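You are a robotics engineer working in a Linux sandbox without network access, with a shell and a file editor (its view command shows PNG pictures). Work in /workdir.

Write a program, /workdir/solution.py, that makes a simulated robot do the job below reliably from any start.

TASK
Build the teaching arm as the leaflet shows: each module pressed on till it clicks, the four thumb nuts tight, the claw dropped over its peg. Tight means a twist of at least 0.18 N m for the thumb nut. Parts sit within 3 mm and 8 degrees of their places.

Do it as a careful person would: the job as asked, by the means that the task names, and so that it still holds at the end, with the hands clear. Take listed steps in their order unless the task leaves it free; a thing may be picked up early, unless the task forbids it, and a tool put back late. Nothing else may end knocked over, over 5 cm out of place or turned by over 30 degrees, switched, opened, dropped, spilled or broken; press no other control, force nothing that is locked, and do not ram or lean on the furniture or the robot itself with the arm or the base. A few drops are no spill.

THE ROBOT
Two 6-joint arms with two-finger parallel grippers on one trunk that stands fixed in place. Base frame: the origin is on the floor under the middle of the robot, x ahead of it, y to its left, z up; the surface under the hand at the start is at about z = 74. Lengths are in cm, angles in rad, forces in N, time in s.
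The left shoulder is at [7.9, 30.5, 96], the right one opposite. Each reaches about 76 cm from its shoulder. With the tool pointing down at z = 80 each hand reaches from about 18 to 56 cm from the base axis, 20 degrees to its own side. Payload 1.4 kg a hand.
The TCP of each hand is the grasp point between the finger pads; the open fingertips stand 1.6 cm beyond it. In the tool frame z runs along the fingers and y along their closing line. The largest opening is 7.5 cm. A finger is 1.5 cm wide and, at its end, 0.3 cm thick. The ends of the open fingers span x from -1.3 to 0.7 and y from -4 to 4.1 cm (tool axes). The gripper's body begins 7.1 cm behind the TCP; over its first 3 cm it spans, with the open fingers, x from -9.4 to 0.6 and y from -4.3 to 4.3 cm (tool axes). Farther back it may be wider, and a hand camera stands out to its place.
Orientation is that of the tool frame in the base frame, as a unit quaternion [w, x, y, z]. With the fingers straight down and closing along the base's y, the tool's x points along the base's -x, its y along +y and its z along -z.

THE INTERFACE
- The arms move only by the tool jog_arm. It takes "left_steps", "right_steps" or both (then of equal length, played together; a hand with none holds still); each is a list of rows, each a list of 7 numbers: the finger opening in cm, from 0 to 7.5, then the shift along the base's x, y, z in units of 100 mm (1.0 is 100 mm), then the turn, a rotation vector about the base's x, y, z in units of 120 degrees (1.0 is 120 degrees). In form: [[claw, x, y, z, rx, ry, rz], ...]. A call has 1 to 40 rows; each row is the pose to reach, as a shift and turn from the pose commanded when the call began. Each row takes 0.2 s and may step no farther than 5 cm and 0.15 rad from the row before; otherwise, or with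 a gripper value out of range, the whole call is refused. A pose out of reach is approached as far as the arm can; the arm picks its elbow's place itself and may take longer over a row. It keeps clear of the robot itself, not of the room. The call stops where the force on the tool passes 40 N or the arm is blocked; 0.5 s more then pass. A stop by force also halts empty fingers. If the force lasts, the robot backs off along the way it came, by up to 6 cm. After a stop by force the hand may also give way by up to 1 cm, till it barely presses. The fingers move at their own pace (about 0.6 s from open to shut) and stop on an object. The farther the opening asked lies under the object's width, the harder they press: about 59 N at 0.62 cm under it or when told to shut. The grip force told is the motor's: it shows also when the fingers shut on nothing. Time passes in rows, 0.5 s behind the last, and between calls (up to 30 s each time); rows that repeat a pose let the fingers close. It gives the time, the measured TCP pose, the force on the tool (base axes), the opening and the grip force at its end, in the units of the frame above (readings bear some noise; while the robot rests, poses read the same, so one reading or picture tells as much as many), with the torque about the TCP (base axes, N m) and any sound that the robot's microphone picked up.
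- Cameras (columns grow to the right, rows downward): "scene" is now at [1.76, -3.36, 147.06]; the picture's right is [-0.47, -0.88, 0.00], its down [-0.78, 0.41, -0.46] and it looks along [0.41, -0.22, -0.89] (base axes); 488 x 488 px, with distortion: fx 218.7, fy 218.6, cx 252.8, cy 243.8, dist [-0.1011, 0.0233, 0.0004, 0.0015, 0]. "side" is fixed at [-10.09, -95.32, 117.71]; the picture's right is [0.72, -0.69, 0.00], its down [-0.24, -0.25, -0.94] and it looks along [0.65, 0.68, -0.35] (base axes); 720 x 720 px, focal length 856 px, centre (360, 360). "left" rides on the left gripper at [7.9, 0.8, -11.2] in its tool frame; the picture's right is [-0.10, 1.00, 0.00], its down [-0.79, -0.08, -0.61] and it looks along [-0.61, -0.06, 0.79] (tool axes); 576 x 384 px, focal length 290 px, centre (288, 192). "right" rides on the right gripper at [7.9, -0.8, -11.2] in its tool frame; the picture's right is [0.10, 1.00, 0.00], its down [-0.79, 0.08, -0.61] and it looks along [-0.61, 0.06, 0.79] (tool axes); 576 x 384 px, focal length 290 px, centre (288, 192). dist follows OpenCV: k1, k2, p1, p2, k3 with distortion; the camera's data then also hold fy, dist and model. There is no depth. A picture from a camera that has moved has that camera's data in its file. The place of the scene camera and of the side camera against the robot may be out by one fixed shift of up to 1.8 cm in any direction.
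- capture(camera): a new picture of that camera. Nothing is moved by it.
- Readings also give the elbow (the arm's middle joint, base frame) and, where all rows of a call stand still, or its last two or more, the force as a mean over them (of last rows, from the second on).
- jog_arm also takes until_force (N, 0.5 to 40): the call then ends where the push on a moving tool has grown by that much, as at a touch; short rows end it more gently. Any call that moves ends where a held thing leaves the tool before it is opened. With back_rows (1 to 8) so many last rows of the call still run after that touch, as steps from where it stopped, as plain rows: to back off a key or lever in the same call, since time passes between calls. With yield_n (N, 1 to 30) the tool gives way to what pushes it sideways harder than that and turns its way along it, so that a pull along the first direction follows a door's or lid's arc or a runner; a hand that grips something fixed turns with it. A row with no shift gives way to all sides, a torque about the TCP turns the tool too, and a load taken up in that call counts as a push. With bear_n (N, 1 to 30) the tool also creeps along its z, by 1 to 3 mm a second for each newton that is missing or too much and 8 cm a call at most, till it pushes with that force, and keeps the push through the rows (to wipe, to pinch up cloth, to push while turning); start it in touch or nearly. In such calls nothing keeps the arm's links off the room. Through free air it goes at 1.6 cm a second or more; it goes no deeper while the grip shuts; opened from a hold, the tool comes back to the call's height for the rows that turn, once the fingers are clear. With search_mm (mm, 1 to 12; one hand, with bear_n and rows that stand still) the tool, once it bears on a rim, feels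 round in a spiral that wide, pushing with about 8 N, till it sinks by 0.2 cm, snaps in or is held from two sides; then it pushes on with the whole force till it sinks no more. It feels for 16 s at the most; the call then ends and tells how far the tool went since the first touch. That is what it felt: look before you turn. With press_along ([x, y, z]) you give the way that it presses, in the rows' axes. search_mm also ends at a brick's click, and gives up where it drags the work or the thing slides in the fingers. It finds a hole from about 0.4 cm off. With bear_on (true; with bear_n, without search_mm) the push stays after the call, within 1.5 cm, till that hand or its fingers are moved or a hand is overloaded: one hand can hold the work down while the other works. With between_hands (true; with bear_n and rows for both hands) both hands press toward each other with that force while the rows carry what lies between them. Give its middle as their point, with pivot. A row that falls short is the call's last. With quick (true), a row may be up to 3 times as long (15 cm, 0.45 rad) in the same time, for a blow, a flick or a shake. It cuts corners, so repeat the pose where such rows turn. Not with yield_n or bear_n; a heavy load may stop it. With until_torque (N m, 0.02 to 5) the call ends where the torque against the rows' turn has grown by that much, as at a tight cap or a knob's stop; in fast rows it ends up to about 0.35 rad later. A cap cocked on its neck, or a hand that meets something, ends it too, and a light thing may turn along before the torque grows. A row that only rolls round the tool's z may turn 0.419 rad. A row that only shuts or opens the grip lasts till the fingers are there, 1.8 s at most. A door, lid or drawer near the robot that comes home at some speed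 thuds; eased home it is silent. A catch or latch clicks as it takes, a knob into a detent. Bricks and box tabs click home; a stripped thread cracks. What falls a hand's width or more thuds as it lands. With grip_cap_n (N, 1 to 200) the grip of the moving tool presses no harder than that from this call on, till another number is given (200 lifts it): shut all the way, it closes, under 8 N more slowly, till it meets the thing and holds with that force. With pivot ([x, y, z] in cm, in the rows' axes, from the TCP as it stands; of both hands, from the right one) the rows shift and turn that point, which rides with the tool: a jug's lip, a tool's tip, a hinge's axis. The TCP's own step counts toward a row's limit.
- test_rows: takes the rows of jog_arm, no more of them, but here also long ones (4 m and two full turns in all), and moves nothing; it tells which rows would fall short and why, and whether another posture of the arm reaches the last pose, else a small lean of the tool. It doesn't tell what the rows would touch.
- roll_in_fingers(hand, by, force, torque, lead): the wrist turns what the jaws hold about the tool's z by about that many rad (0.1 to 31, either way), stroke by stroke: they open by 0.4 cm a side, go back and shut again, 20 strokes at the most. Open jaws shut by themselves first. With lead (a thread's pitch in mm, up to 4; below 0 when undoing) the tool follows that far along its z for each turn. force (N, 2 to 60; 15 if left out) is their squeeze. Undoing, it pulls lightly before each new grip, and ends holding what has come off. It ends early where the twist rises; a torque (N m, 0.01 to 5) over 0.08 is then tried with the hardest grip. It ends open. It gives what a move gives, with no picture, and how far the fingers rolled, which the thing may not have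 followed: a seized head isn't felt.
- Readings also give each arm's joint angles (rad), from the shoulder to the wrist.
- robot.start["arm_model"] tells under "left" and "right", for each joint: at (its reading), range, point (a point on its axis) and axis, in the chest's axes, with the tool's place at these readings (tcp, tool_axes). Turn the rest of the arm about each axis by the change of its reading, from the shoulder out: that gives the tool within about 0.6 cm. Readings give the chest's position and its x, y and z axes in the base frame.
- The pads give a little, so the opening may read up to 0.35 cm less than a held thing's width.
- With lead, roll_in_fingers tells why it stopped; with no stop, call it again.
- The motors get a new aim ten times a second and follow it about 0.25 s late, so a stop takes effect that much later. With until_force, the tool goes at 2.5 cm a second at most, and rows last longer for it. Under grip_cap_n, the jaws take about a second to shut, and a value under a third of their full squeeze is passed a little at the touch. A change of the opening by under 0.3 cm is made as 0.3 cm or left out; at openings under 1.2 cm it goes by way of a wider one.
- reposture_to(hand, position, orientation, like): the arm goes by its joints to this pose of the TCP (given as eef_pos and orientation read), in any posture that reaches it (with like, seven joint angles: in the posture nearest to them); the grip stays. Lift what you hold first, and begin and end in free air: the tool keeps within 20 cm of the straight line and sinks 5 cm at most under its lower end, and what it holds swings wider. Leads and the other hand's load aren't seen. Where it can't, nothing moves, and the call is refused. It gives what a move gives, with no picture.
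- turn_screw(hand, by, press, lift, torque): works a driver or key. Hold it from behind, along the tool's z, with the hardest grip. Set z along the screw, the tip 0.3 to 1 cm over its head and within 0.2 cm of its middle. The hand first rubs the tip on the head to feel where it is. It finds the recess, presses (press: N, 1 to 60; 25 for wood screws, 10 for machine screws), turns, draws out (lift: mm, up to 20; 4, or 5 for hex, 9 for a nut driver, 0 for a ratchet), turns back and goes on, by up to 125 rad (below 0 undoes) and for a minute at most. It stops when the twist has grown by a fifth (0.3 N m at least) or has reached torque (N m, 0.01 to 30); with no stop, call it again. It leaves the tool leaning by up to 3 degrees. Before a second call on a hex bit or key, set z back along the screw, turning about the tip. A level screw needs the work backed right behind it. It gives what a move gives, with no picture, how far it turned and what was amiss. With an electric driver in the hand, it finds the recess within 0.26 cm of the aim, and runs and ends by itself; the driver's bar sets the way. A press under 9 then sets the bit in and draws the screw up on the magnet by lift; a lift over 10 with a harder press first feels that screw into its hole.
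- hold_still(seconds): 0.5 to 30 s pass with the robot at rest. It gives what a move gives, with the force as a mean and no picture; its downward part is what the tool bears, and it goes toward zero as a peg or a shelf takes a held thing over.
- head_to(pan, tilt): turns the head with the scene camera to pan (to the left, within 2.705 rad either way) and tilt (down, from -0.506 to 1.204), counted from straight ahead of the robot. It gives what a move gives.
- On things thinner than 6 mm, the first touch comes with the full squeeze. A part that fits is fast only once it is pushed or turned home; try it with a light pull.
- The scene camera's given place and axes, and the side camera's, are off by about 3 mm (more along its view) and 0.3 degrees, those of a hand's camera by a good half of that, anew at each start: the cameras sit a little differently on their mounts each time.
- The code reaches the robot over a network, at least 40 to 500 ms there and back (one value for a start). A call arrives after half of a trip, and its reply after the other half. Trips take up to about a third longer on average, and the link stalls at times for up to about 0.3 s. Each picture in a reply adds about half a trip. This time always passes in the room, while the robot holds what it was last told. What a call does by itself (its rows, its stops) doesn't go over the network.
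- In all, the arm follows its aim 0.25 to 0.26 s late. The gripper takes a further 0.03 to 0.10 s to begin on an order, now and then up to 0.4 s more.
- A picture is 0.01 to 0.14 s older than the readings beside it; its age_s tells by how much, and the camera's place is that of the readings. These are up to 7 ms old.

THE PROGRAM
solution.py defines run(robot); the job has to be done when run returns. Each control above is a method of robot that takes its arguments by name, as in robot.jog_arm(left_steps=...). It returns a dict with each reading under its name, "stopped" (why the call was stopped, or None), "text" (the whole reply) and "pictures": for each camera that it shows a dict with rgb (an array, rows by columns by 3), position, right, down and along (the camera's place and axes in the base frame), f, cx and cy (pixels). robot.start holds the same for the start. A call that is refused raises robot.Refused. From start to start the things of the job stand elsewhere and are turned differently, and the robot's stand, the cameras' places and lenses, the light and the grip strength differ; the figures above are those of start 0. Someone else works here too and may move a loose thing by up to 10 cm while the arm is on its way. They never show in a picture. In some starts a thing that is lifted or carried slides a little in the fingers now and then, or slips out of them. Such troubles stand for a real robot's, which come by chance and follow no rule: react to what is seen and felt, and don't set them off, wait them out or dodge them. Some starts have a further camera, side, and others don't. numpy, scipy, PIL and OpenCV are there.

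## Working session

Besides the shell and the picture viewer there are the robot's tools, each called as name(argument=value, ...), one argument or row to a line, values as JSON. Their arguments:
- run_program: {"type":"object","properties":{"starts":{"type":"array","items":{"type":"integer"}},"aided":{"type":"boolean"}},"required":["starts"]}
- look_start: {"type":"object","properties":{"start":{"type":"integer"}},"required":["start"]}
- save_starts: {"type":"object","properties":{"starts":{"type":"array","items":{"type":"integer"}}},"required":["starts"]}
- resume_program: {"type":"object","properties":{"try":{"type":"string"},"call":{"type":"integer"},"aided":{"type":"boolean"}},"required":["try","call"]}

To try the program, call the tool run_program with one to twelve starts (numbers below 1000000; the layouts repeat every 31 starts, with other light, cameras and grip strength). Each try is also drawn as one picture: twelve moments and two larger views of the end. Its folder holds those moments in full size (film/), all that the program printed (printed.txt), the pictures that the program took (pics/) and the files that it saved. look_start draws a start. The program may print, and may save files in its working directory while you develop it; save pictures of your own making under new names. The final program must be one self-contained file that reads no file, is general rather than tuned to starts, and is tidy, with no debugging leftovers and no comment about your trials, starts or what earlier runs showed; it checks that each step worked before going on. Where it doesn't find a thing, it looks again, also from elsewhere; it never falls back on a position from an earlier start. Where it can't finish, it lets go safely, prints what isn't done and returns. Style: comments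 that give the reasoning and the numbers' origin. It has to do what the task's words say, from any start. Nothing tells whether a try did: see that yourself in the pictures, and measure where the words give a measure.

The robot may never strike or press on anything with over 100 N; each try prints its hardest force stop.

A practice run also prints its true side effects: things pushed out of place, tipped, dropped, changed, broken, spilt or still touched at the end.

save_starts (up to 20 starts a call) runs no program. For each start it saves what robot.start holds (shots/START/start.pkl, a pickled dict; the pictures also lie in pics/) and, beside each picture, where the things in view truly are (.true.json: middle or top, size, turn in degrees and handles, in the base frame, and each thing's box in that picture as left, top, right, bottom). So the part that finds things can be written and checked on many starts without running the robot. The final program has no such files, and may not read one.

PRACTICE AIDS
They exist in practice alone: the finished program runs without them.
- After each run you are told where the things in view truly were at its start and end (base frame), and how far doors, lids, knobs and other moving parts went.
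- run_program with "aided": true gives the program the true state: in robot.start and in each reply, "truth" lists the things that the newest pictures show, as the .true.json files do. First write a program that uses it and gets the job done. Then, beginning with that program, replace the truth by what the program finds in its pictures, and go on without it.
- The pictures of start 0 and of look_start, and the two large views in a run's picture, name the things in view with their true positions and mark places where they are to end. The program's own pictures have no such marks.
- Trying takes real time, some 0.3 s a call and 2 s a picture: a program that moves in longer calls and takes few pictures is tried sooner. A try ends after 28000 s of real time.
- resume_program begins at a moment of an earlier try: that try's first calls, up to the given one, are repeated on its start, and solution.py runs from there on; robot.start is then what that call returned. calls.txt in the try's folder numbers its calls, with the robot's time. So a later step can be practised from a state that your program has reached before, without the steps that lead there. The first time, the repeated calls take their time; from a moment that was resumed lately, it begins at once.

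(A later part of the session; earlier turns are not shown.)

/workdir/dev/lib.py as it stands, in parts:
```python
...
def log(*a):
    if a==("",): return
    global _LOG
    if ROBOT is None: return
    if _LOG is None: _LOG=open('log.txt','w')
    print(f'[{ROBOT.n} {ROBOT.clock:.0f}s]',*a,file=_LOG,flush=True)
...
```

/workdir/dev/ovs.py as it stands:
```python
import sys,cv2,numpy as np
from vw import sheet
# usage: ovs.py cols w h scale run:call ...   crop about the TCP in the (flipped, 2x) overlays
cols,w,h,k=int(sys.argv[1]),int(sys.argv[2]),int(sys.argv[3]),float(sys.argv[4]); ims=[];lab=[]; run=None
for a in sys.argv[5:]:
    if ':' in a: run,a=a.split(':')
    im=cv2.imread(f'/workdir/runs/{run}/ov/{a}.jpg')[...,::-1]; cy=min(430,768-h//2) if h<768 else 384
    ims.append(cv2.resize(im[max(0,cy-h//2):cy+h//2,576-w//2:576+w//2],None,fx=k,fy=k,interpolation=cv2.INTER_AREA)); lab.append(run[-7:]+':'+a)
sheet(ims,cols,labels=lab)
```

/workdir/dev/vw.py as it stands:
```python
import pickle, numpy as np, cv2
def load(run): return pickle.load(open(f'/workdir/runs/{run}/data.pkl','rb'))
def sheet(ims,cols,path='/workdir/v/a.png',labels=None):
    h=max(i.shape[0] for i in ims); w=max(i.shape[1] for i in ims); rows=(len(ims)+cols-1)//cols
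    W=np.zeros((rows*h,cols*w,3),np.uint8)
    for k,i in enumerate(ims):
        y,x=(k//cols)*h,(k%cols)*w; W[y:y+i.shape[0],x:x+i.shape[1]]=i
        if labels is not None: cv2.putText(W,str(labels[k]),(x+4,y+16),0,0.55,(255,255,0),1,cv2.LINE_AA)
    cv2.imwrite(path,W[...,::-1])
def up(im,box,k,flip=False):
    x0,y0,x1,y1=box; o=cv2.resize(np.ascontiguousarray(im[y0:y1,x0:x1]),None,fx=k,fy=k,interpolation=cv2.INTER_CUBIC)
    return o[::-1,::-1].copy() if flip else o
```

```bash
cd /workdir/runs; cat > ../dev/lg.sh <<'E'
#!/bin/bash
# lg.sh run from to [width]: log lines between calls, the looks cut to the held thing
awk -v a=$2 -v b=$3 '{n=substr($1,2)+0} n>=a && n<=b' /workdir/runs/$1/log.txt | grep -v '] look' | sed -e 's/  */ /g' -e 's/ ray .*//' -e 's/\[ /[/g' -e 's/ \]/]/g' | cut -c1-${4:-150}
E
chmod +x ../dev/lg.sh; for s in 31 32 41 53; do echo == $s; grep -n "SETBACK" 020_start$s/log.txt | head -2 | cut -c1-170; done; ../dev/lg.sh 020_start53 150 192
```

```text
== 31
149:[122 224s] SETBACK spacer 2 it does not show in the hand | fit:2237 set_on:2215 run:1887 push:1859 see:1766 watch:1729
154:[126 236s] SETBACK spacer 2 it does not show in the hand | fit:2232 free_hands:2177 put_down:2145 watch:1729
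== 32
58:[51 90s] SETBACK battery stopped in row 8 (right hand): the held thing left the tool; the commanded pose is now the measured one | fit:2237 set_on:2214 bring:2018 trav
209:[173 320s] SETBACK spacer 2 it does not show in the hand | fit:2237 set_on:2215 run:1887 push:1859 see:1766 watch:1729
== 41
166:[145 233s] SETBACK spacer 3 it does not show in the hand | fit:2237 set_on:2215 run:1887 push:1859 see:1766 watch:1729
174:[153 247s] SETBACK spacer 3 the spacer 3 is not where it was | fit:2232 free_hands:2177 put_down:2156 confirm:1136
== 53
197:[178 302s] SETBACK spacer 1 it does not go home | fit:2237 set_on:2215 run:1887 push:1867
202:[182 311s] SETBACK spacer 1 it does not show in the hand | fit:2232 free_hands:2177 put_down:2145 watch:1729
[150 244s] HEARD snap None
[150 244s] push 22 [2.2 1.2 22.8] 1 (-0.47 -0.18 -0.52|-0.0 1.0 -0.0)
[152 246s] released (-0.02 0.00 0.03|0.0 0.1 -1.1) 0.67 clicks 1
[152 246s] ===== spacer 1 left 105 10 cost 0.0 3.8 2.8
[155 255s] approach (0.83 -0.05 -4.65|0.0 -0.3 0.3) moved (-0.01 -0.01 0.00|-0.1 -0.0 -0.0)
[157 257s] approach (0.39 -0.04 -2.10|0.1 0.0 0.0) moved (-0.02 -0.02 0.00|-0.1 -0.0 0.0)
[158 260s] gripped 1.26 49.3 [3.1 0.4 4.8] (0.06 -0.00 0.08|-0.1 -0.0 -0.5)
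[160 262s] lifted (0.02 -0.00 -0.01|-0.0 -0.1 0.0) 0.77 1.26
[162 267s] see enter F (-0.04 0.37 7.12|0.8 -0.0 -0.3) F [-9.2 3. -1.8] aim [0. 0.]
[164 269s] see enter F (-0.01 0.06 5.68|0.3 0.2 -0.0) F [0.4 0.2 1.3] aim [0. 0.]
[166 272s] see enter T (-0.05 -0.02 4.46|0.4 -0.1 0.2) F [-2.2 1.3 1.1] aim [0. 0.]
[167 276s] push 2 [0. -1.5 5.5] 0 (-0.04 0.02 -0.06|-0.8 0.1 0.5)
[168 276s] SLID (-0.30 -0.00 -0.10|0.1 -5.9 -0.0) 0.4462318279649066 0.6449881066753387
[168 276s] see push T (0.15 0.21 0.17|5.1 -3.8 0.5) F [0. -1.5 5.5] aim [-0.04 -0.02]
[170 283s] push 2 [6.9 -3. 6.] 0 (-0.00 -0.04 0.10|-0.5 -0.0 0.4)
[171 283s] guess spacer 1 0.21 [53.5 9.99 74.68] -130
[171 283s] see push T (0.02 0.02 0.15|0.2 -0.5 0.4) F [6.9 -3. 6.] aim [0. 0.]
[173 290s] push 2 [6.2 -3.4 6.7] 0 (0.03 -0.01 0.12|-0.3 -0.0 0.3)
[174 290s] SLID (-0.12 0.00 -0.17|0.2 0.6 -0.0) 0.3637712936179017 0.4708906416460719
[174 290s] see push T (0.06 0.11 0.33|-0.5 -0.2 0.2) F [6.2 -3.4 6.7] aim [0. 0.]
[176 297s] push 2 [-3.3 -0.3 6.3] 0 (0.06 -0.08 0.24|-0.3 -0.0 0.1)
[177 297s] see push T (0.08 0.16 0.31|0.5 -0.6 0.2) F [-3.3 -0.3 6.3] aim [0. 0.]
[178 302s] SETBACK spacer 1 it does not go home | fit:2237 set_on:2215 run:1887 push:1867
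[182 311s] guess spacer 1 0.38 [38.44 21.85 78.2] -117
[182 311s] SETBACK spacer 1 it does not show in the hand | fit:2232 free_hands:2177 put_down:2145 watch:1729
[186 317s] guess spacer 1 0.37 [38.29 21.88 78.07] -117
[186 317s] SETBACK spacer 1 it does not show in the hand | fit:2232 free_hands:2177 put_down:2145 watch:1729
[190 323s] guess spacer 1 0.32 [38.07 22. 78.08] -117
[190 323s] SETBACK spacer 1 it does not show in the hand | fit:2232 free_hands:2177 put_down:2145 watch:1729
```

```bash
cd /workdir/dev; python ovs.py 4 360 400 0.8 020_start53:160 166 168 182 020_start41:143 145 020_start31:120 122; ./lg.sh 020_start41 139 145; ./lg.sh 020_start31 116 122
```

```text
[139 224s] see enter T (-0.27 0.01 5.06|0.2 1.2 -0.4) F [4.2 -2. 7.7] aim [0. 0.]
[141 226s] see enter F (-0.32 -0.05 5.32|-0.2 0.9 -0.4) F [4. -3.3 0.8] aim [0. 0.]
[143 229s] see enter T (-0.02 -0.00 4.58|0.1 -0.0 -0.4) F [2.7 -1.2 -0.3] aim [0. 0.]
[144 233s] push 2 [-7.5 4.6 0.] 0 (-0.02 -0.19 -0.05|-0.4 0.0 -0.3)
[145 233s] guess spacer 3 0.0 [47.14 3.77 72.76] -120
[145 233s] SETBACK spacer 3 it does not show in the hand | fit:2237 set_on:2215 run:1887 push:1859 see:1766 watch:1729
[116 214s] see enter F (0.14 -0.02 7.31|-0.1 0.0 -0.6) F [0.6 0.1 1.4] aim [0. 0.]
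[118 217s] see enter F (0.01 -0.04 5.46|-0.1 0.1 -0.4) F [-0.1 0.3 2.6] aim [0. 0.]
[120 220s] see enter T (-0.06 0.06 4.57|-0.2 -0.0 0.2) F [-0.6 -0.8 1.4] aim [0. 0.]
[121 224s] push 2 [2.6 -0.3 8.3] 0 (-0.09 0.01 -0.07|-0.0 0.4 0.3)
[122 224s] guess spacer 2 0.0 [52.04 -25.68 72.5] -103
[122 224s] SETBACK spacer 2 it does not show in the hand | fit:2237 set_on:2215 run:1887 push:1859 see:1766 watch:1729
```

View /workdir/v/a.png

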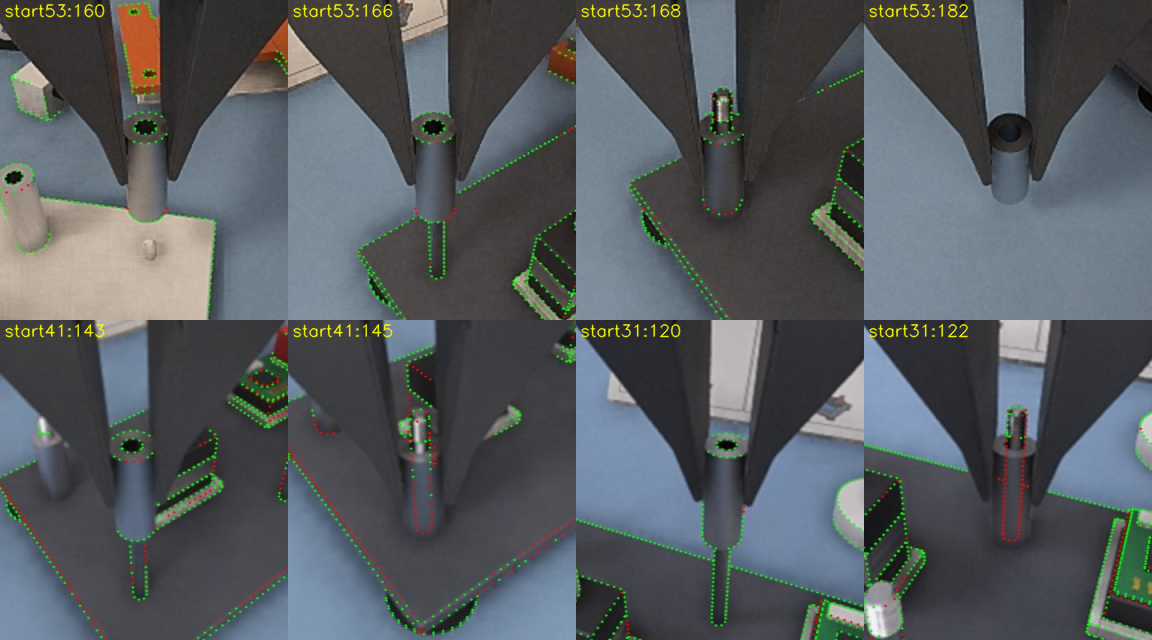

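```bash
cd /workdir/dev; for s in 34 47 48 49; do echo == $s; grep -E "===== (nut|strokes)|SETBACK" ../runs/020_start$s/log.txt | head -6 | cut -c1-210; done; ./lg.sh 020_start49 218 262 170
```

```text
== 34
[228 376s] ===== nut 1 left 75 25 cost 0.2 4.9 3.9
[245 403s] ===== strokes nut 1 left tilt 30 sweep 130
[250 413s] SETBACK nut 1 stopped in row 15 (left hand): the held thing left the tool; the commanded pose is now the measured one | fit:2240 tighten:2224 run:1977 stroke:1953 jog:983
[251 416s] ===== strokes nut 1 left tilt 35 sweep 140
[257 428s] SETBACK nut 1 the arm cannot reach that far | fit:2240 tighten:2224 run:1977 stroke:1953 rows_for:1006
[257 428s] SETBACK nut 1 the arm cannot reach that far | fit:2232 free_hands:2180 let_go:1736 rows_for:1006
== 47
[211 331s] ===== nut 1 left 105 40 cost 0.8 4.9 3.9
[228 356s] ===== strokes nut 1 left tilt 50 sweep 110
[234 368s] SETBACK nut 1 the base is not where it was | fit:2240 tighten:2224 run:1978 see:1938 confirm:1136
[237 378s] ===== strokes nut 1 left tilt 50 sweep 110
[243 397s] SETBACK nut 1 stopped in row 23 (left hand): the held thing left the tool; the commanded pose is now the measured one | fit:2240 tighten:2224 run:1977 stroke:1953 jog:983
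[244 399s] ===== strokes nut 1 left tilt 50 sweep 110
== 48
[179 276s] ===== nut 1 left 75 30 cost 0.5 4.9 3.9
[196 300s] ===== strokes nut 1 left tilt 45 sweep 120
[202 312s] SETBACK nut 1 the base is not where it was | fit:2240 tighten:2224 run:1978 see:1938 confirm:1136
[203 316s] SETBACK nut 1 stopped in row 11 (left hand): the held thing left the tool; the commanded pose is now the measured one | fit:2235 seek:2071 view_of:2026 bring:2017 park:2012 travel:1435 jog:983
[206 323s] ===== strokes nut 1 left tilt 10 sweep 180
[221 369s] SETBACK nut 1 the arm cannot reach that far | fit:2240 tighten:2224 run:1977 stroke:1953 rows_for:1006
== 49
[216 363s] ===== nut 1 left 60 15 cost 0.1 4.9 3.9
[245 405s] ===== strokes nut 1 left tilt 10 sweep 200
[283 510s] ===== nut 2 left 60 25 cost 0.3 4.9 3.9
[300 539s] ===== strokes nut 2 left tilt 35 sweep 130
[324 605s] SETBACK nut 2 the arm cannot reach that far | fit:2240 tighten:2224 run:1977 stroke:1953 rows_for:1006
[324 605s] SETBACK nut 2 the arm cannot reach that far | fit:2232 free_hands:2180 let_go:1736 rows_for:1006
[218 367s] approach (1.16 0.01 -4.57|0.1 0.0 -0.2) moved (-0.00 -0.00 0.00|0.0 0.0 -0.0)
[220 369s] approach (0.62 0.06 -2.02|-0.0 -0.2 -0.1) moved (-0.00 -0.00 -0.00|0.0 -0.0 -0.0)
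[221 372s] gripped 2.43 52.7 [-5.2 0.9 2.3] (-0.18 -0.03 -0.09|0.0 0.4 0.2)
[223 374s] lifted (-0.07 -0.00 -0.03|0.0 -0.0 0.0) 0.84 2.43
[225 378s] see enter F (0.12 0.28 2.81|0.4 -0.4 -0.4) F [-8.4 4.7 -1.2] aim [0. 0.]
[227 380s] see enter F (0.03 0.05 1.21|-0.0 -0.4 0.3) F [0.2 0.8 2.2] aim [0. 0.]
[229 382s] see enter T (-0.13 -0.15 0.67|-0.1 0.1 -0.0) F [3.6 -1.7 11.3] aim [0. 0.]
[231 386s] see enter T (-0.13 -0.14 0.67|-0.1 0.1 -0.1) F [4.3 -2.5 9.3] aim [0. 0.]
[233 388s] see enter F (-0.01 0.02 1.29|-0.1 0.1 0.0) F [-7.7 4.3 -0.7] aim [0. 0.]
[235 390s] see enter T (-0.15 -0.20 0.67|-0.2 0.2 -0.0) F [2.8 -1.5 11.2] aim [0. 0.]
[237 393s] see enter T (-0.15 -0.19 0.67|-0.3 0.2 -0.0) F [3.1 -2.8 9.4] aim [0. 0.]
[239 395s] see enter F (-0.23 -0.19 0.85|-0.3 0.2 0.1) F [4.4 -2.4 0.4] aim [0. 0.]
[241 398s] see enter T (0.06 0.05 0.56|-0.0 -0.2 0.1) F [-3.8 1.3 3.2] aim [0. 0.]
[243 401s] see catch_thread T (0.03 0.05 0.55|-0.4 0.2 -49.8) F [-11.1 4. -9.7] aim [0. 0.]
[245 405s] released (0.01 0.02 0.56|-0.1 -0.0 0.0) 0.73 clicks 0
[245 405s] ===== strokes nut 1 left tilt 10 sweep 200
[247 408s] nut (0.03 0.02 0.56|-0.1 0.1 30.0) tq [-0.06 -0.02 -0.05] grip 0.2 3.63 F [-1.7 2. 0.4] off (-0.43 0.41 4.64|-0.6 -0.4 -0.3)
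[249 411s] nut (0.03 0.02 0.57|-0.1 0.1 30.0) tq [-0.03 0.07 -0.08] grip 0.1 3.63 F [0.5 0.1 1.4] off (-0.22 0.11 0.15|-0.3 -0.1 0.4)
[251 420s] nut (0.03 0.03 0.51|-0.0 0.0 30.0) tq [-0.03 -0.02 0.05] grip 19.7 2.43 F [-9. 5. -0.1] off (0.04 0.01 0.01|0.1 -0.2 0.5)
[253 427s] nut (0.02 0.03 0.48|0.0 0.0 30.0) tq [0.02 0.09 0.07] grip 25.6 2.46 F [-5.8 3.4 0.6] off (0.07 0.06 -0.04|-0.1 0.2 0.5)
[255 434s] nut (0.02 0.03 0.43|0.1 0.0 30.0) tq [-0.03 0.03 0.08] grip 19.9 2.46 F [-3.8 2.6 2.3] off (-0.01 -0.05 -0.01|-0.3 0.2 0.4)
[257 440s] nut (0.01 0.03 0.39|0.2 -0.0 30.0) tq [-0.03 0.06 0.07] grip 20.1 2.46 F [-7. 2.6 0.] off (0.00 -0.02 -0.08|-0.4 0.2 0.2)
[259 447s] nut (0.01 0.03 0.35|0.2 -0.1 30.0) tq [-0.1 -0.09 0.07] grip 19.8 2.46 F [-8.2 4.1 -0.1] off (0.00 -0.03 -0.01|-0.2 0.2 0.6)
[261 454s] nut (0.01 0.03 0.30|0.2 -0.1 30.0) tq [-0.01 0.09 0.02] grip 20.3 2.46 F [-2.4 1.2 0.] off (0.05 0.04 -0.02|-0.2 -0.0 0.3)
```

```bash
cd /workdir/dev; ./lg.sh 020_start49 263 324 150 | sed -e 's/|[-0-9. ]*) tq/) tq/'; ./lg.sh 020_start47 228 236 150; ./lg.sh 020_start48 196 202 150; python ovs.py 4 560 440 0.52 020_start47:232 234 020_start48:200 202 020_start49:304 306 314 324
```

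```text
[263 460s] nut (0.01 0.03 0.27) tq [-0.02 0.13 0.04] grip 25.1 2.46 F [3.9 -1. 3.6] off (0.04 0.03 -0.08|-0.2 0.1 0.6)
[265 467s] nut (0.01 0.03 0.21) tq [-0.03 0.05 0.08] grip 20.2 2.46 F [2.1 0.2 3.8] off (0.07 0.04 0.00|0.1 0.3 0.3)
[267 474s] nut (0.01 0.04 0.17) tq [-0.02 0.08 0.04] grip 19.8 2.43 F [2. -0.4 3.5] off (0.06 0.05 -0.06|-0.2 -0.1 0.6)
[269 481s] nut (0.01 0.04 0.13) tq [-0.02 -0.01 0.03] grip 20.5 2.43 F [-6.2 3.2 0.1] off (0.04 0.02 -0.06|0.2 -0.0 0.3)
[272 487s] prove 40 [0.03 0.05 0.07] 31.2
[274 492s] nut (0.01 0.04 0.06) tq [-0.08 -0.14 0.05] grip 19.8 2.43 F [-9. 4.5 -0.5] off (0.06 0.05 -0.04|0.3 0.1 0.4)
[276 499s] nut (0.00 0.04 0.03) tq [-0.07 -0.01 0.2] grip 20.7 2.43 F [0.4 -0.6 0.8] off (-0.08 -0.13 0.00|-0.4 0.5 1.1)
[280 506s] prove 40 [0.19 0.08 0.25 0.38] 28.4
[283 510s] nut (0.01 0.03 0.01) tq [0.03 -0.03 0.02] grip 0.1 3.72 F [1.4 -1.2 -2.2] off (-0.58 0.47 3.01|0.4 0.4 0.1)
[283 510s] ===== nut 2 left 60 25 cost 0.3 4.9 3.9
[285 515s] approach (2.14 -0.06 -3.99|0.0 -0.7 0.1) moved (0.00 0.00 0.00|-0.0 -0.0 -0.0)
[287 517s] approach (0.86 -0.08 -2.13|0.0 0.3 0.0) moved (-0.00 0.00 0.00|-0.0 -0.0 -0.0)
[288 521s] gripped 2.43 51.7 [-4. 0.1 3.2] (-0.10 -0.01 0.07|0.0 0.2 -0.1)
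[290 522s] lifted (-0.09 0.00 -0.03|0.0 0.0 0.0) 0.85 2.43
[292 528s] see enter F (0.05 0.19 2.89|0.3 -0.2 -0.6) F [-7.6 6.7 -1.2] aim [0. 0.]
[294 530s] see enter F (-0.01 0.11 1.10|0.1 -0.0 -0.5) F [0.1 0.1 1.3] aim [0. 0.]
[296 533s] see enter T (0.01 0.02 0.61|0.4 -0.1 0.2) F [0.4 -0.5 8.4] aim [0. 0.]
[298 536s] see catch_thread T (0.00 0.02 0.61|0.1 0.1 -49.4) F [8.6 -4.7 -1.] aim [0. 0.]
[300 539s] released (0.02 0.01 0.58|-0.1 -0.1 -0.0) 0.72 clicks 0
[300 539s] ===== strokes nut 2 left tilt 35 sweep 130
[302 542s] nut (0.01 0.01 0.59) tq [0.02 0.02 -0.05] grip 0.0 3.63 F [5.7 -3.6 -0.5] off (-2.38 1.72 3.21|0.3 0.8 -0.4)
[304 545s] nut (0.01 0.00 0.61) tq [0.05 0.03 -0.03] grip 0.2 3.63 F [-6.3 4.4 0.3] off (0.22 -0.02 0.49|-0.6 -0.3 0.1)
[306 552s] nut (0.00 0.00 0.57) tq [0.08 0.06 0.08] grip 17.9 2.4 F [-3.6 -1.7 -2.9] off (-0.07 -0.56 0.25|-1.2 0.1 -0.1)
[308 557s] guess nut 2 0.68 [53.62 -0.58 80.22] -60
[308 557s] nut (0.10 -0.06 0.49) tq [0.02 0.05 0.08] grip 20.2 2.43 F [-2.4 -2.6 -5.2] off (-0.10 -0.66 0.50|-1.1 -0.1 -0.0)
[310 565s] nut (0.07 -0.05 0.49) tq [-0.08 -0.06 0.05] grip 22.3 2.4 F [-4.5 -0.7 0.4] off (-0.07 -0.44 -0.21|-0.8 0.1 -0.5)
[312 570s] guess base 0.8 [50.38 -0.22 73.99] -82
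[312 570s] nut (0.01 -0.03 0.48) tq [0.05 0.06 0.05] grip 17.6 2.4 F [-1.6 -2.4 -6.3] off (-0.11 -0.67 0.18|-0.8 0.0 0.2)
[314 577s] nut (-0.00 -0.03 0.47) tq [0.09 0.18 0.07] grip 23.6 2.43 F [5.7 -5.2 -0.2] off (-0.11 -0.64 -0.41|-1.2 0.0 -0.2)
[316 583s] nut (-0.02 -0.03 0.45) tq [0.07 0.1 0.06] grip 22.0 2.4 F [2.1 -5. -0.6] off (-0.13 -0.79 -0.02|-1.5 0.4 0.0)
[318 588s] nut (-0.03 -0.03 0.41) tq [0.14 0.12 0.05] grip 23.7 2.43 F [5.3 -5.6 0.2] off (-0.09 -0.44 -0.47|-0.3 -0.1 -0.3)
[320 594s] nut (-0.04 -0.03 0.42) tq [0.08 0.01 0.08] grip 23.5 2.43 F [0.2 -3.3 2.6] off (-0.11 -0.61 -0.34|-1.5 0.5 -0.5)
[322 600s] nut (-0.05 -0.03 0.39) tq [0.02 0.01 0.11] grip 19.3 2.4 F [1.3 -3.4 2.3] off (-0.12 -0.69 0.33|-2.0 0.5 -0.3)
[324 605s] nut (-0.05 -0.03 0.34) tq [0.04 0.09 0.06] grip 21.5 2.4 F [5.2 -5. -0.2] off (-0.15 -0.80 0.21|-1.9 0.2 0.1)
[324 605s] SETBACK nut 2 the arm cannot reach that far | fit:2240 tighten:2224 run:1977 stroke:1953 rows_for:1006
[324 605s] SETBACK nut 2 the arm cannot reach that far | fit:2232 free_hands:2180 let_go:1736 rows_for:1006
[324 605s] SETBACK nut 2 the arm cannot reach that far | fit:2232 free_hands:2180 let_go:1736 rows_for:1006
[324 605s] SETBACK nut 2 the arm cannot reach that far | fit:2232 free_hands:2180 let_go:1736 rows_for:1006
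[324 605s] SETBACK nut 2 the arm cannot reach that far | fit:2232 free_hands:2180 let_go:1736 rows_for:1006
[228 356s] released (-0.00 0.01 0.59|0.1 -0.1 -0.0) 0.76 clicks 0
[228 356s] ===== strokes nut 1 left tilt 50 sweep 110
[230 360s] nut (0.01 0.02 0.58|0.2 -0.1 -15.0) tq [0.03 0.06 -0.08] grip 0.0 3.87 F [5.3 -1.7 -2.2] off (-3.36 1.62 2.56|0.2 0.9 -0.3)
[232 363s] nut (0.01 0.01 0.57|0.4 -0.2 -15.0) tq [-0.06 -0.01 -0.03] grip 0.0 3.87 F [-6.6 2.1 0.6] off (0.31 -0.03 0.38|-0.4 -0.8 0.3)
[234 368s] guess base 0.28 [58.77 -2.77 73.99] -92
[234 368s] find base 0.01 (array([55.1, 16. , 74.]), 0)
[234 368s] SETBACK nut 1 the base is not where it was | fit:2240 tighten:2224 run:1978 see:1938 confirm:1136
[234 368s] SEEK base [59.39 -1.38 73.99]
[196 300s] released (0.01 -0.00 0.56|-0.0 0.0 -0.0) 0.76 clicks 0
[196 300s] ===== strokes nut 1 left tilt 45 sweep 120
[198 303s] nut (0.01 -0.00 0.59|0.0 -0.1 15.0) tq [0.03 0.07 -0.06] grip 0.1 3.86 F [0. 0. 2.5] off (-2.86 1.66 3.62|0.1 0.2 -0.8)
[200 305s] nut (0.01 -0.01 0.58|0.2 -0.2 15.0) tq [-0.06 -0.02 -0.07] grip 0.1 3.86 F [-6.1 3.7 -0.2] off (0.39 -0.21 0.21|-0.6 -0.7 0.5)
[202 312s] guess base 0.44 [56.42 -2.16 74.] -84
[202 312s] find base 0.08 (array([53.9, 14.8, 74.]), 0)
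[202 312s] SETBACK nut 1 the base is not where it was | fit:2240 tighten:2224 run:1978 see:1938 confirm:1136
[202 312s] SEEK base [55.94 -3.74 74.]
```

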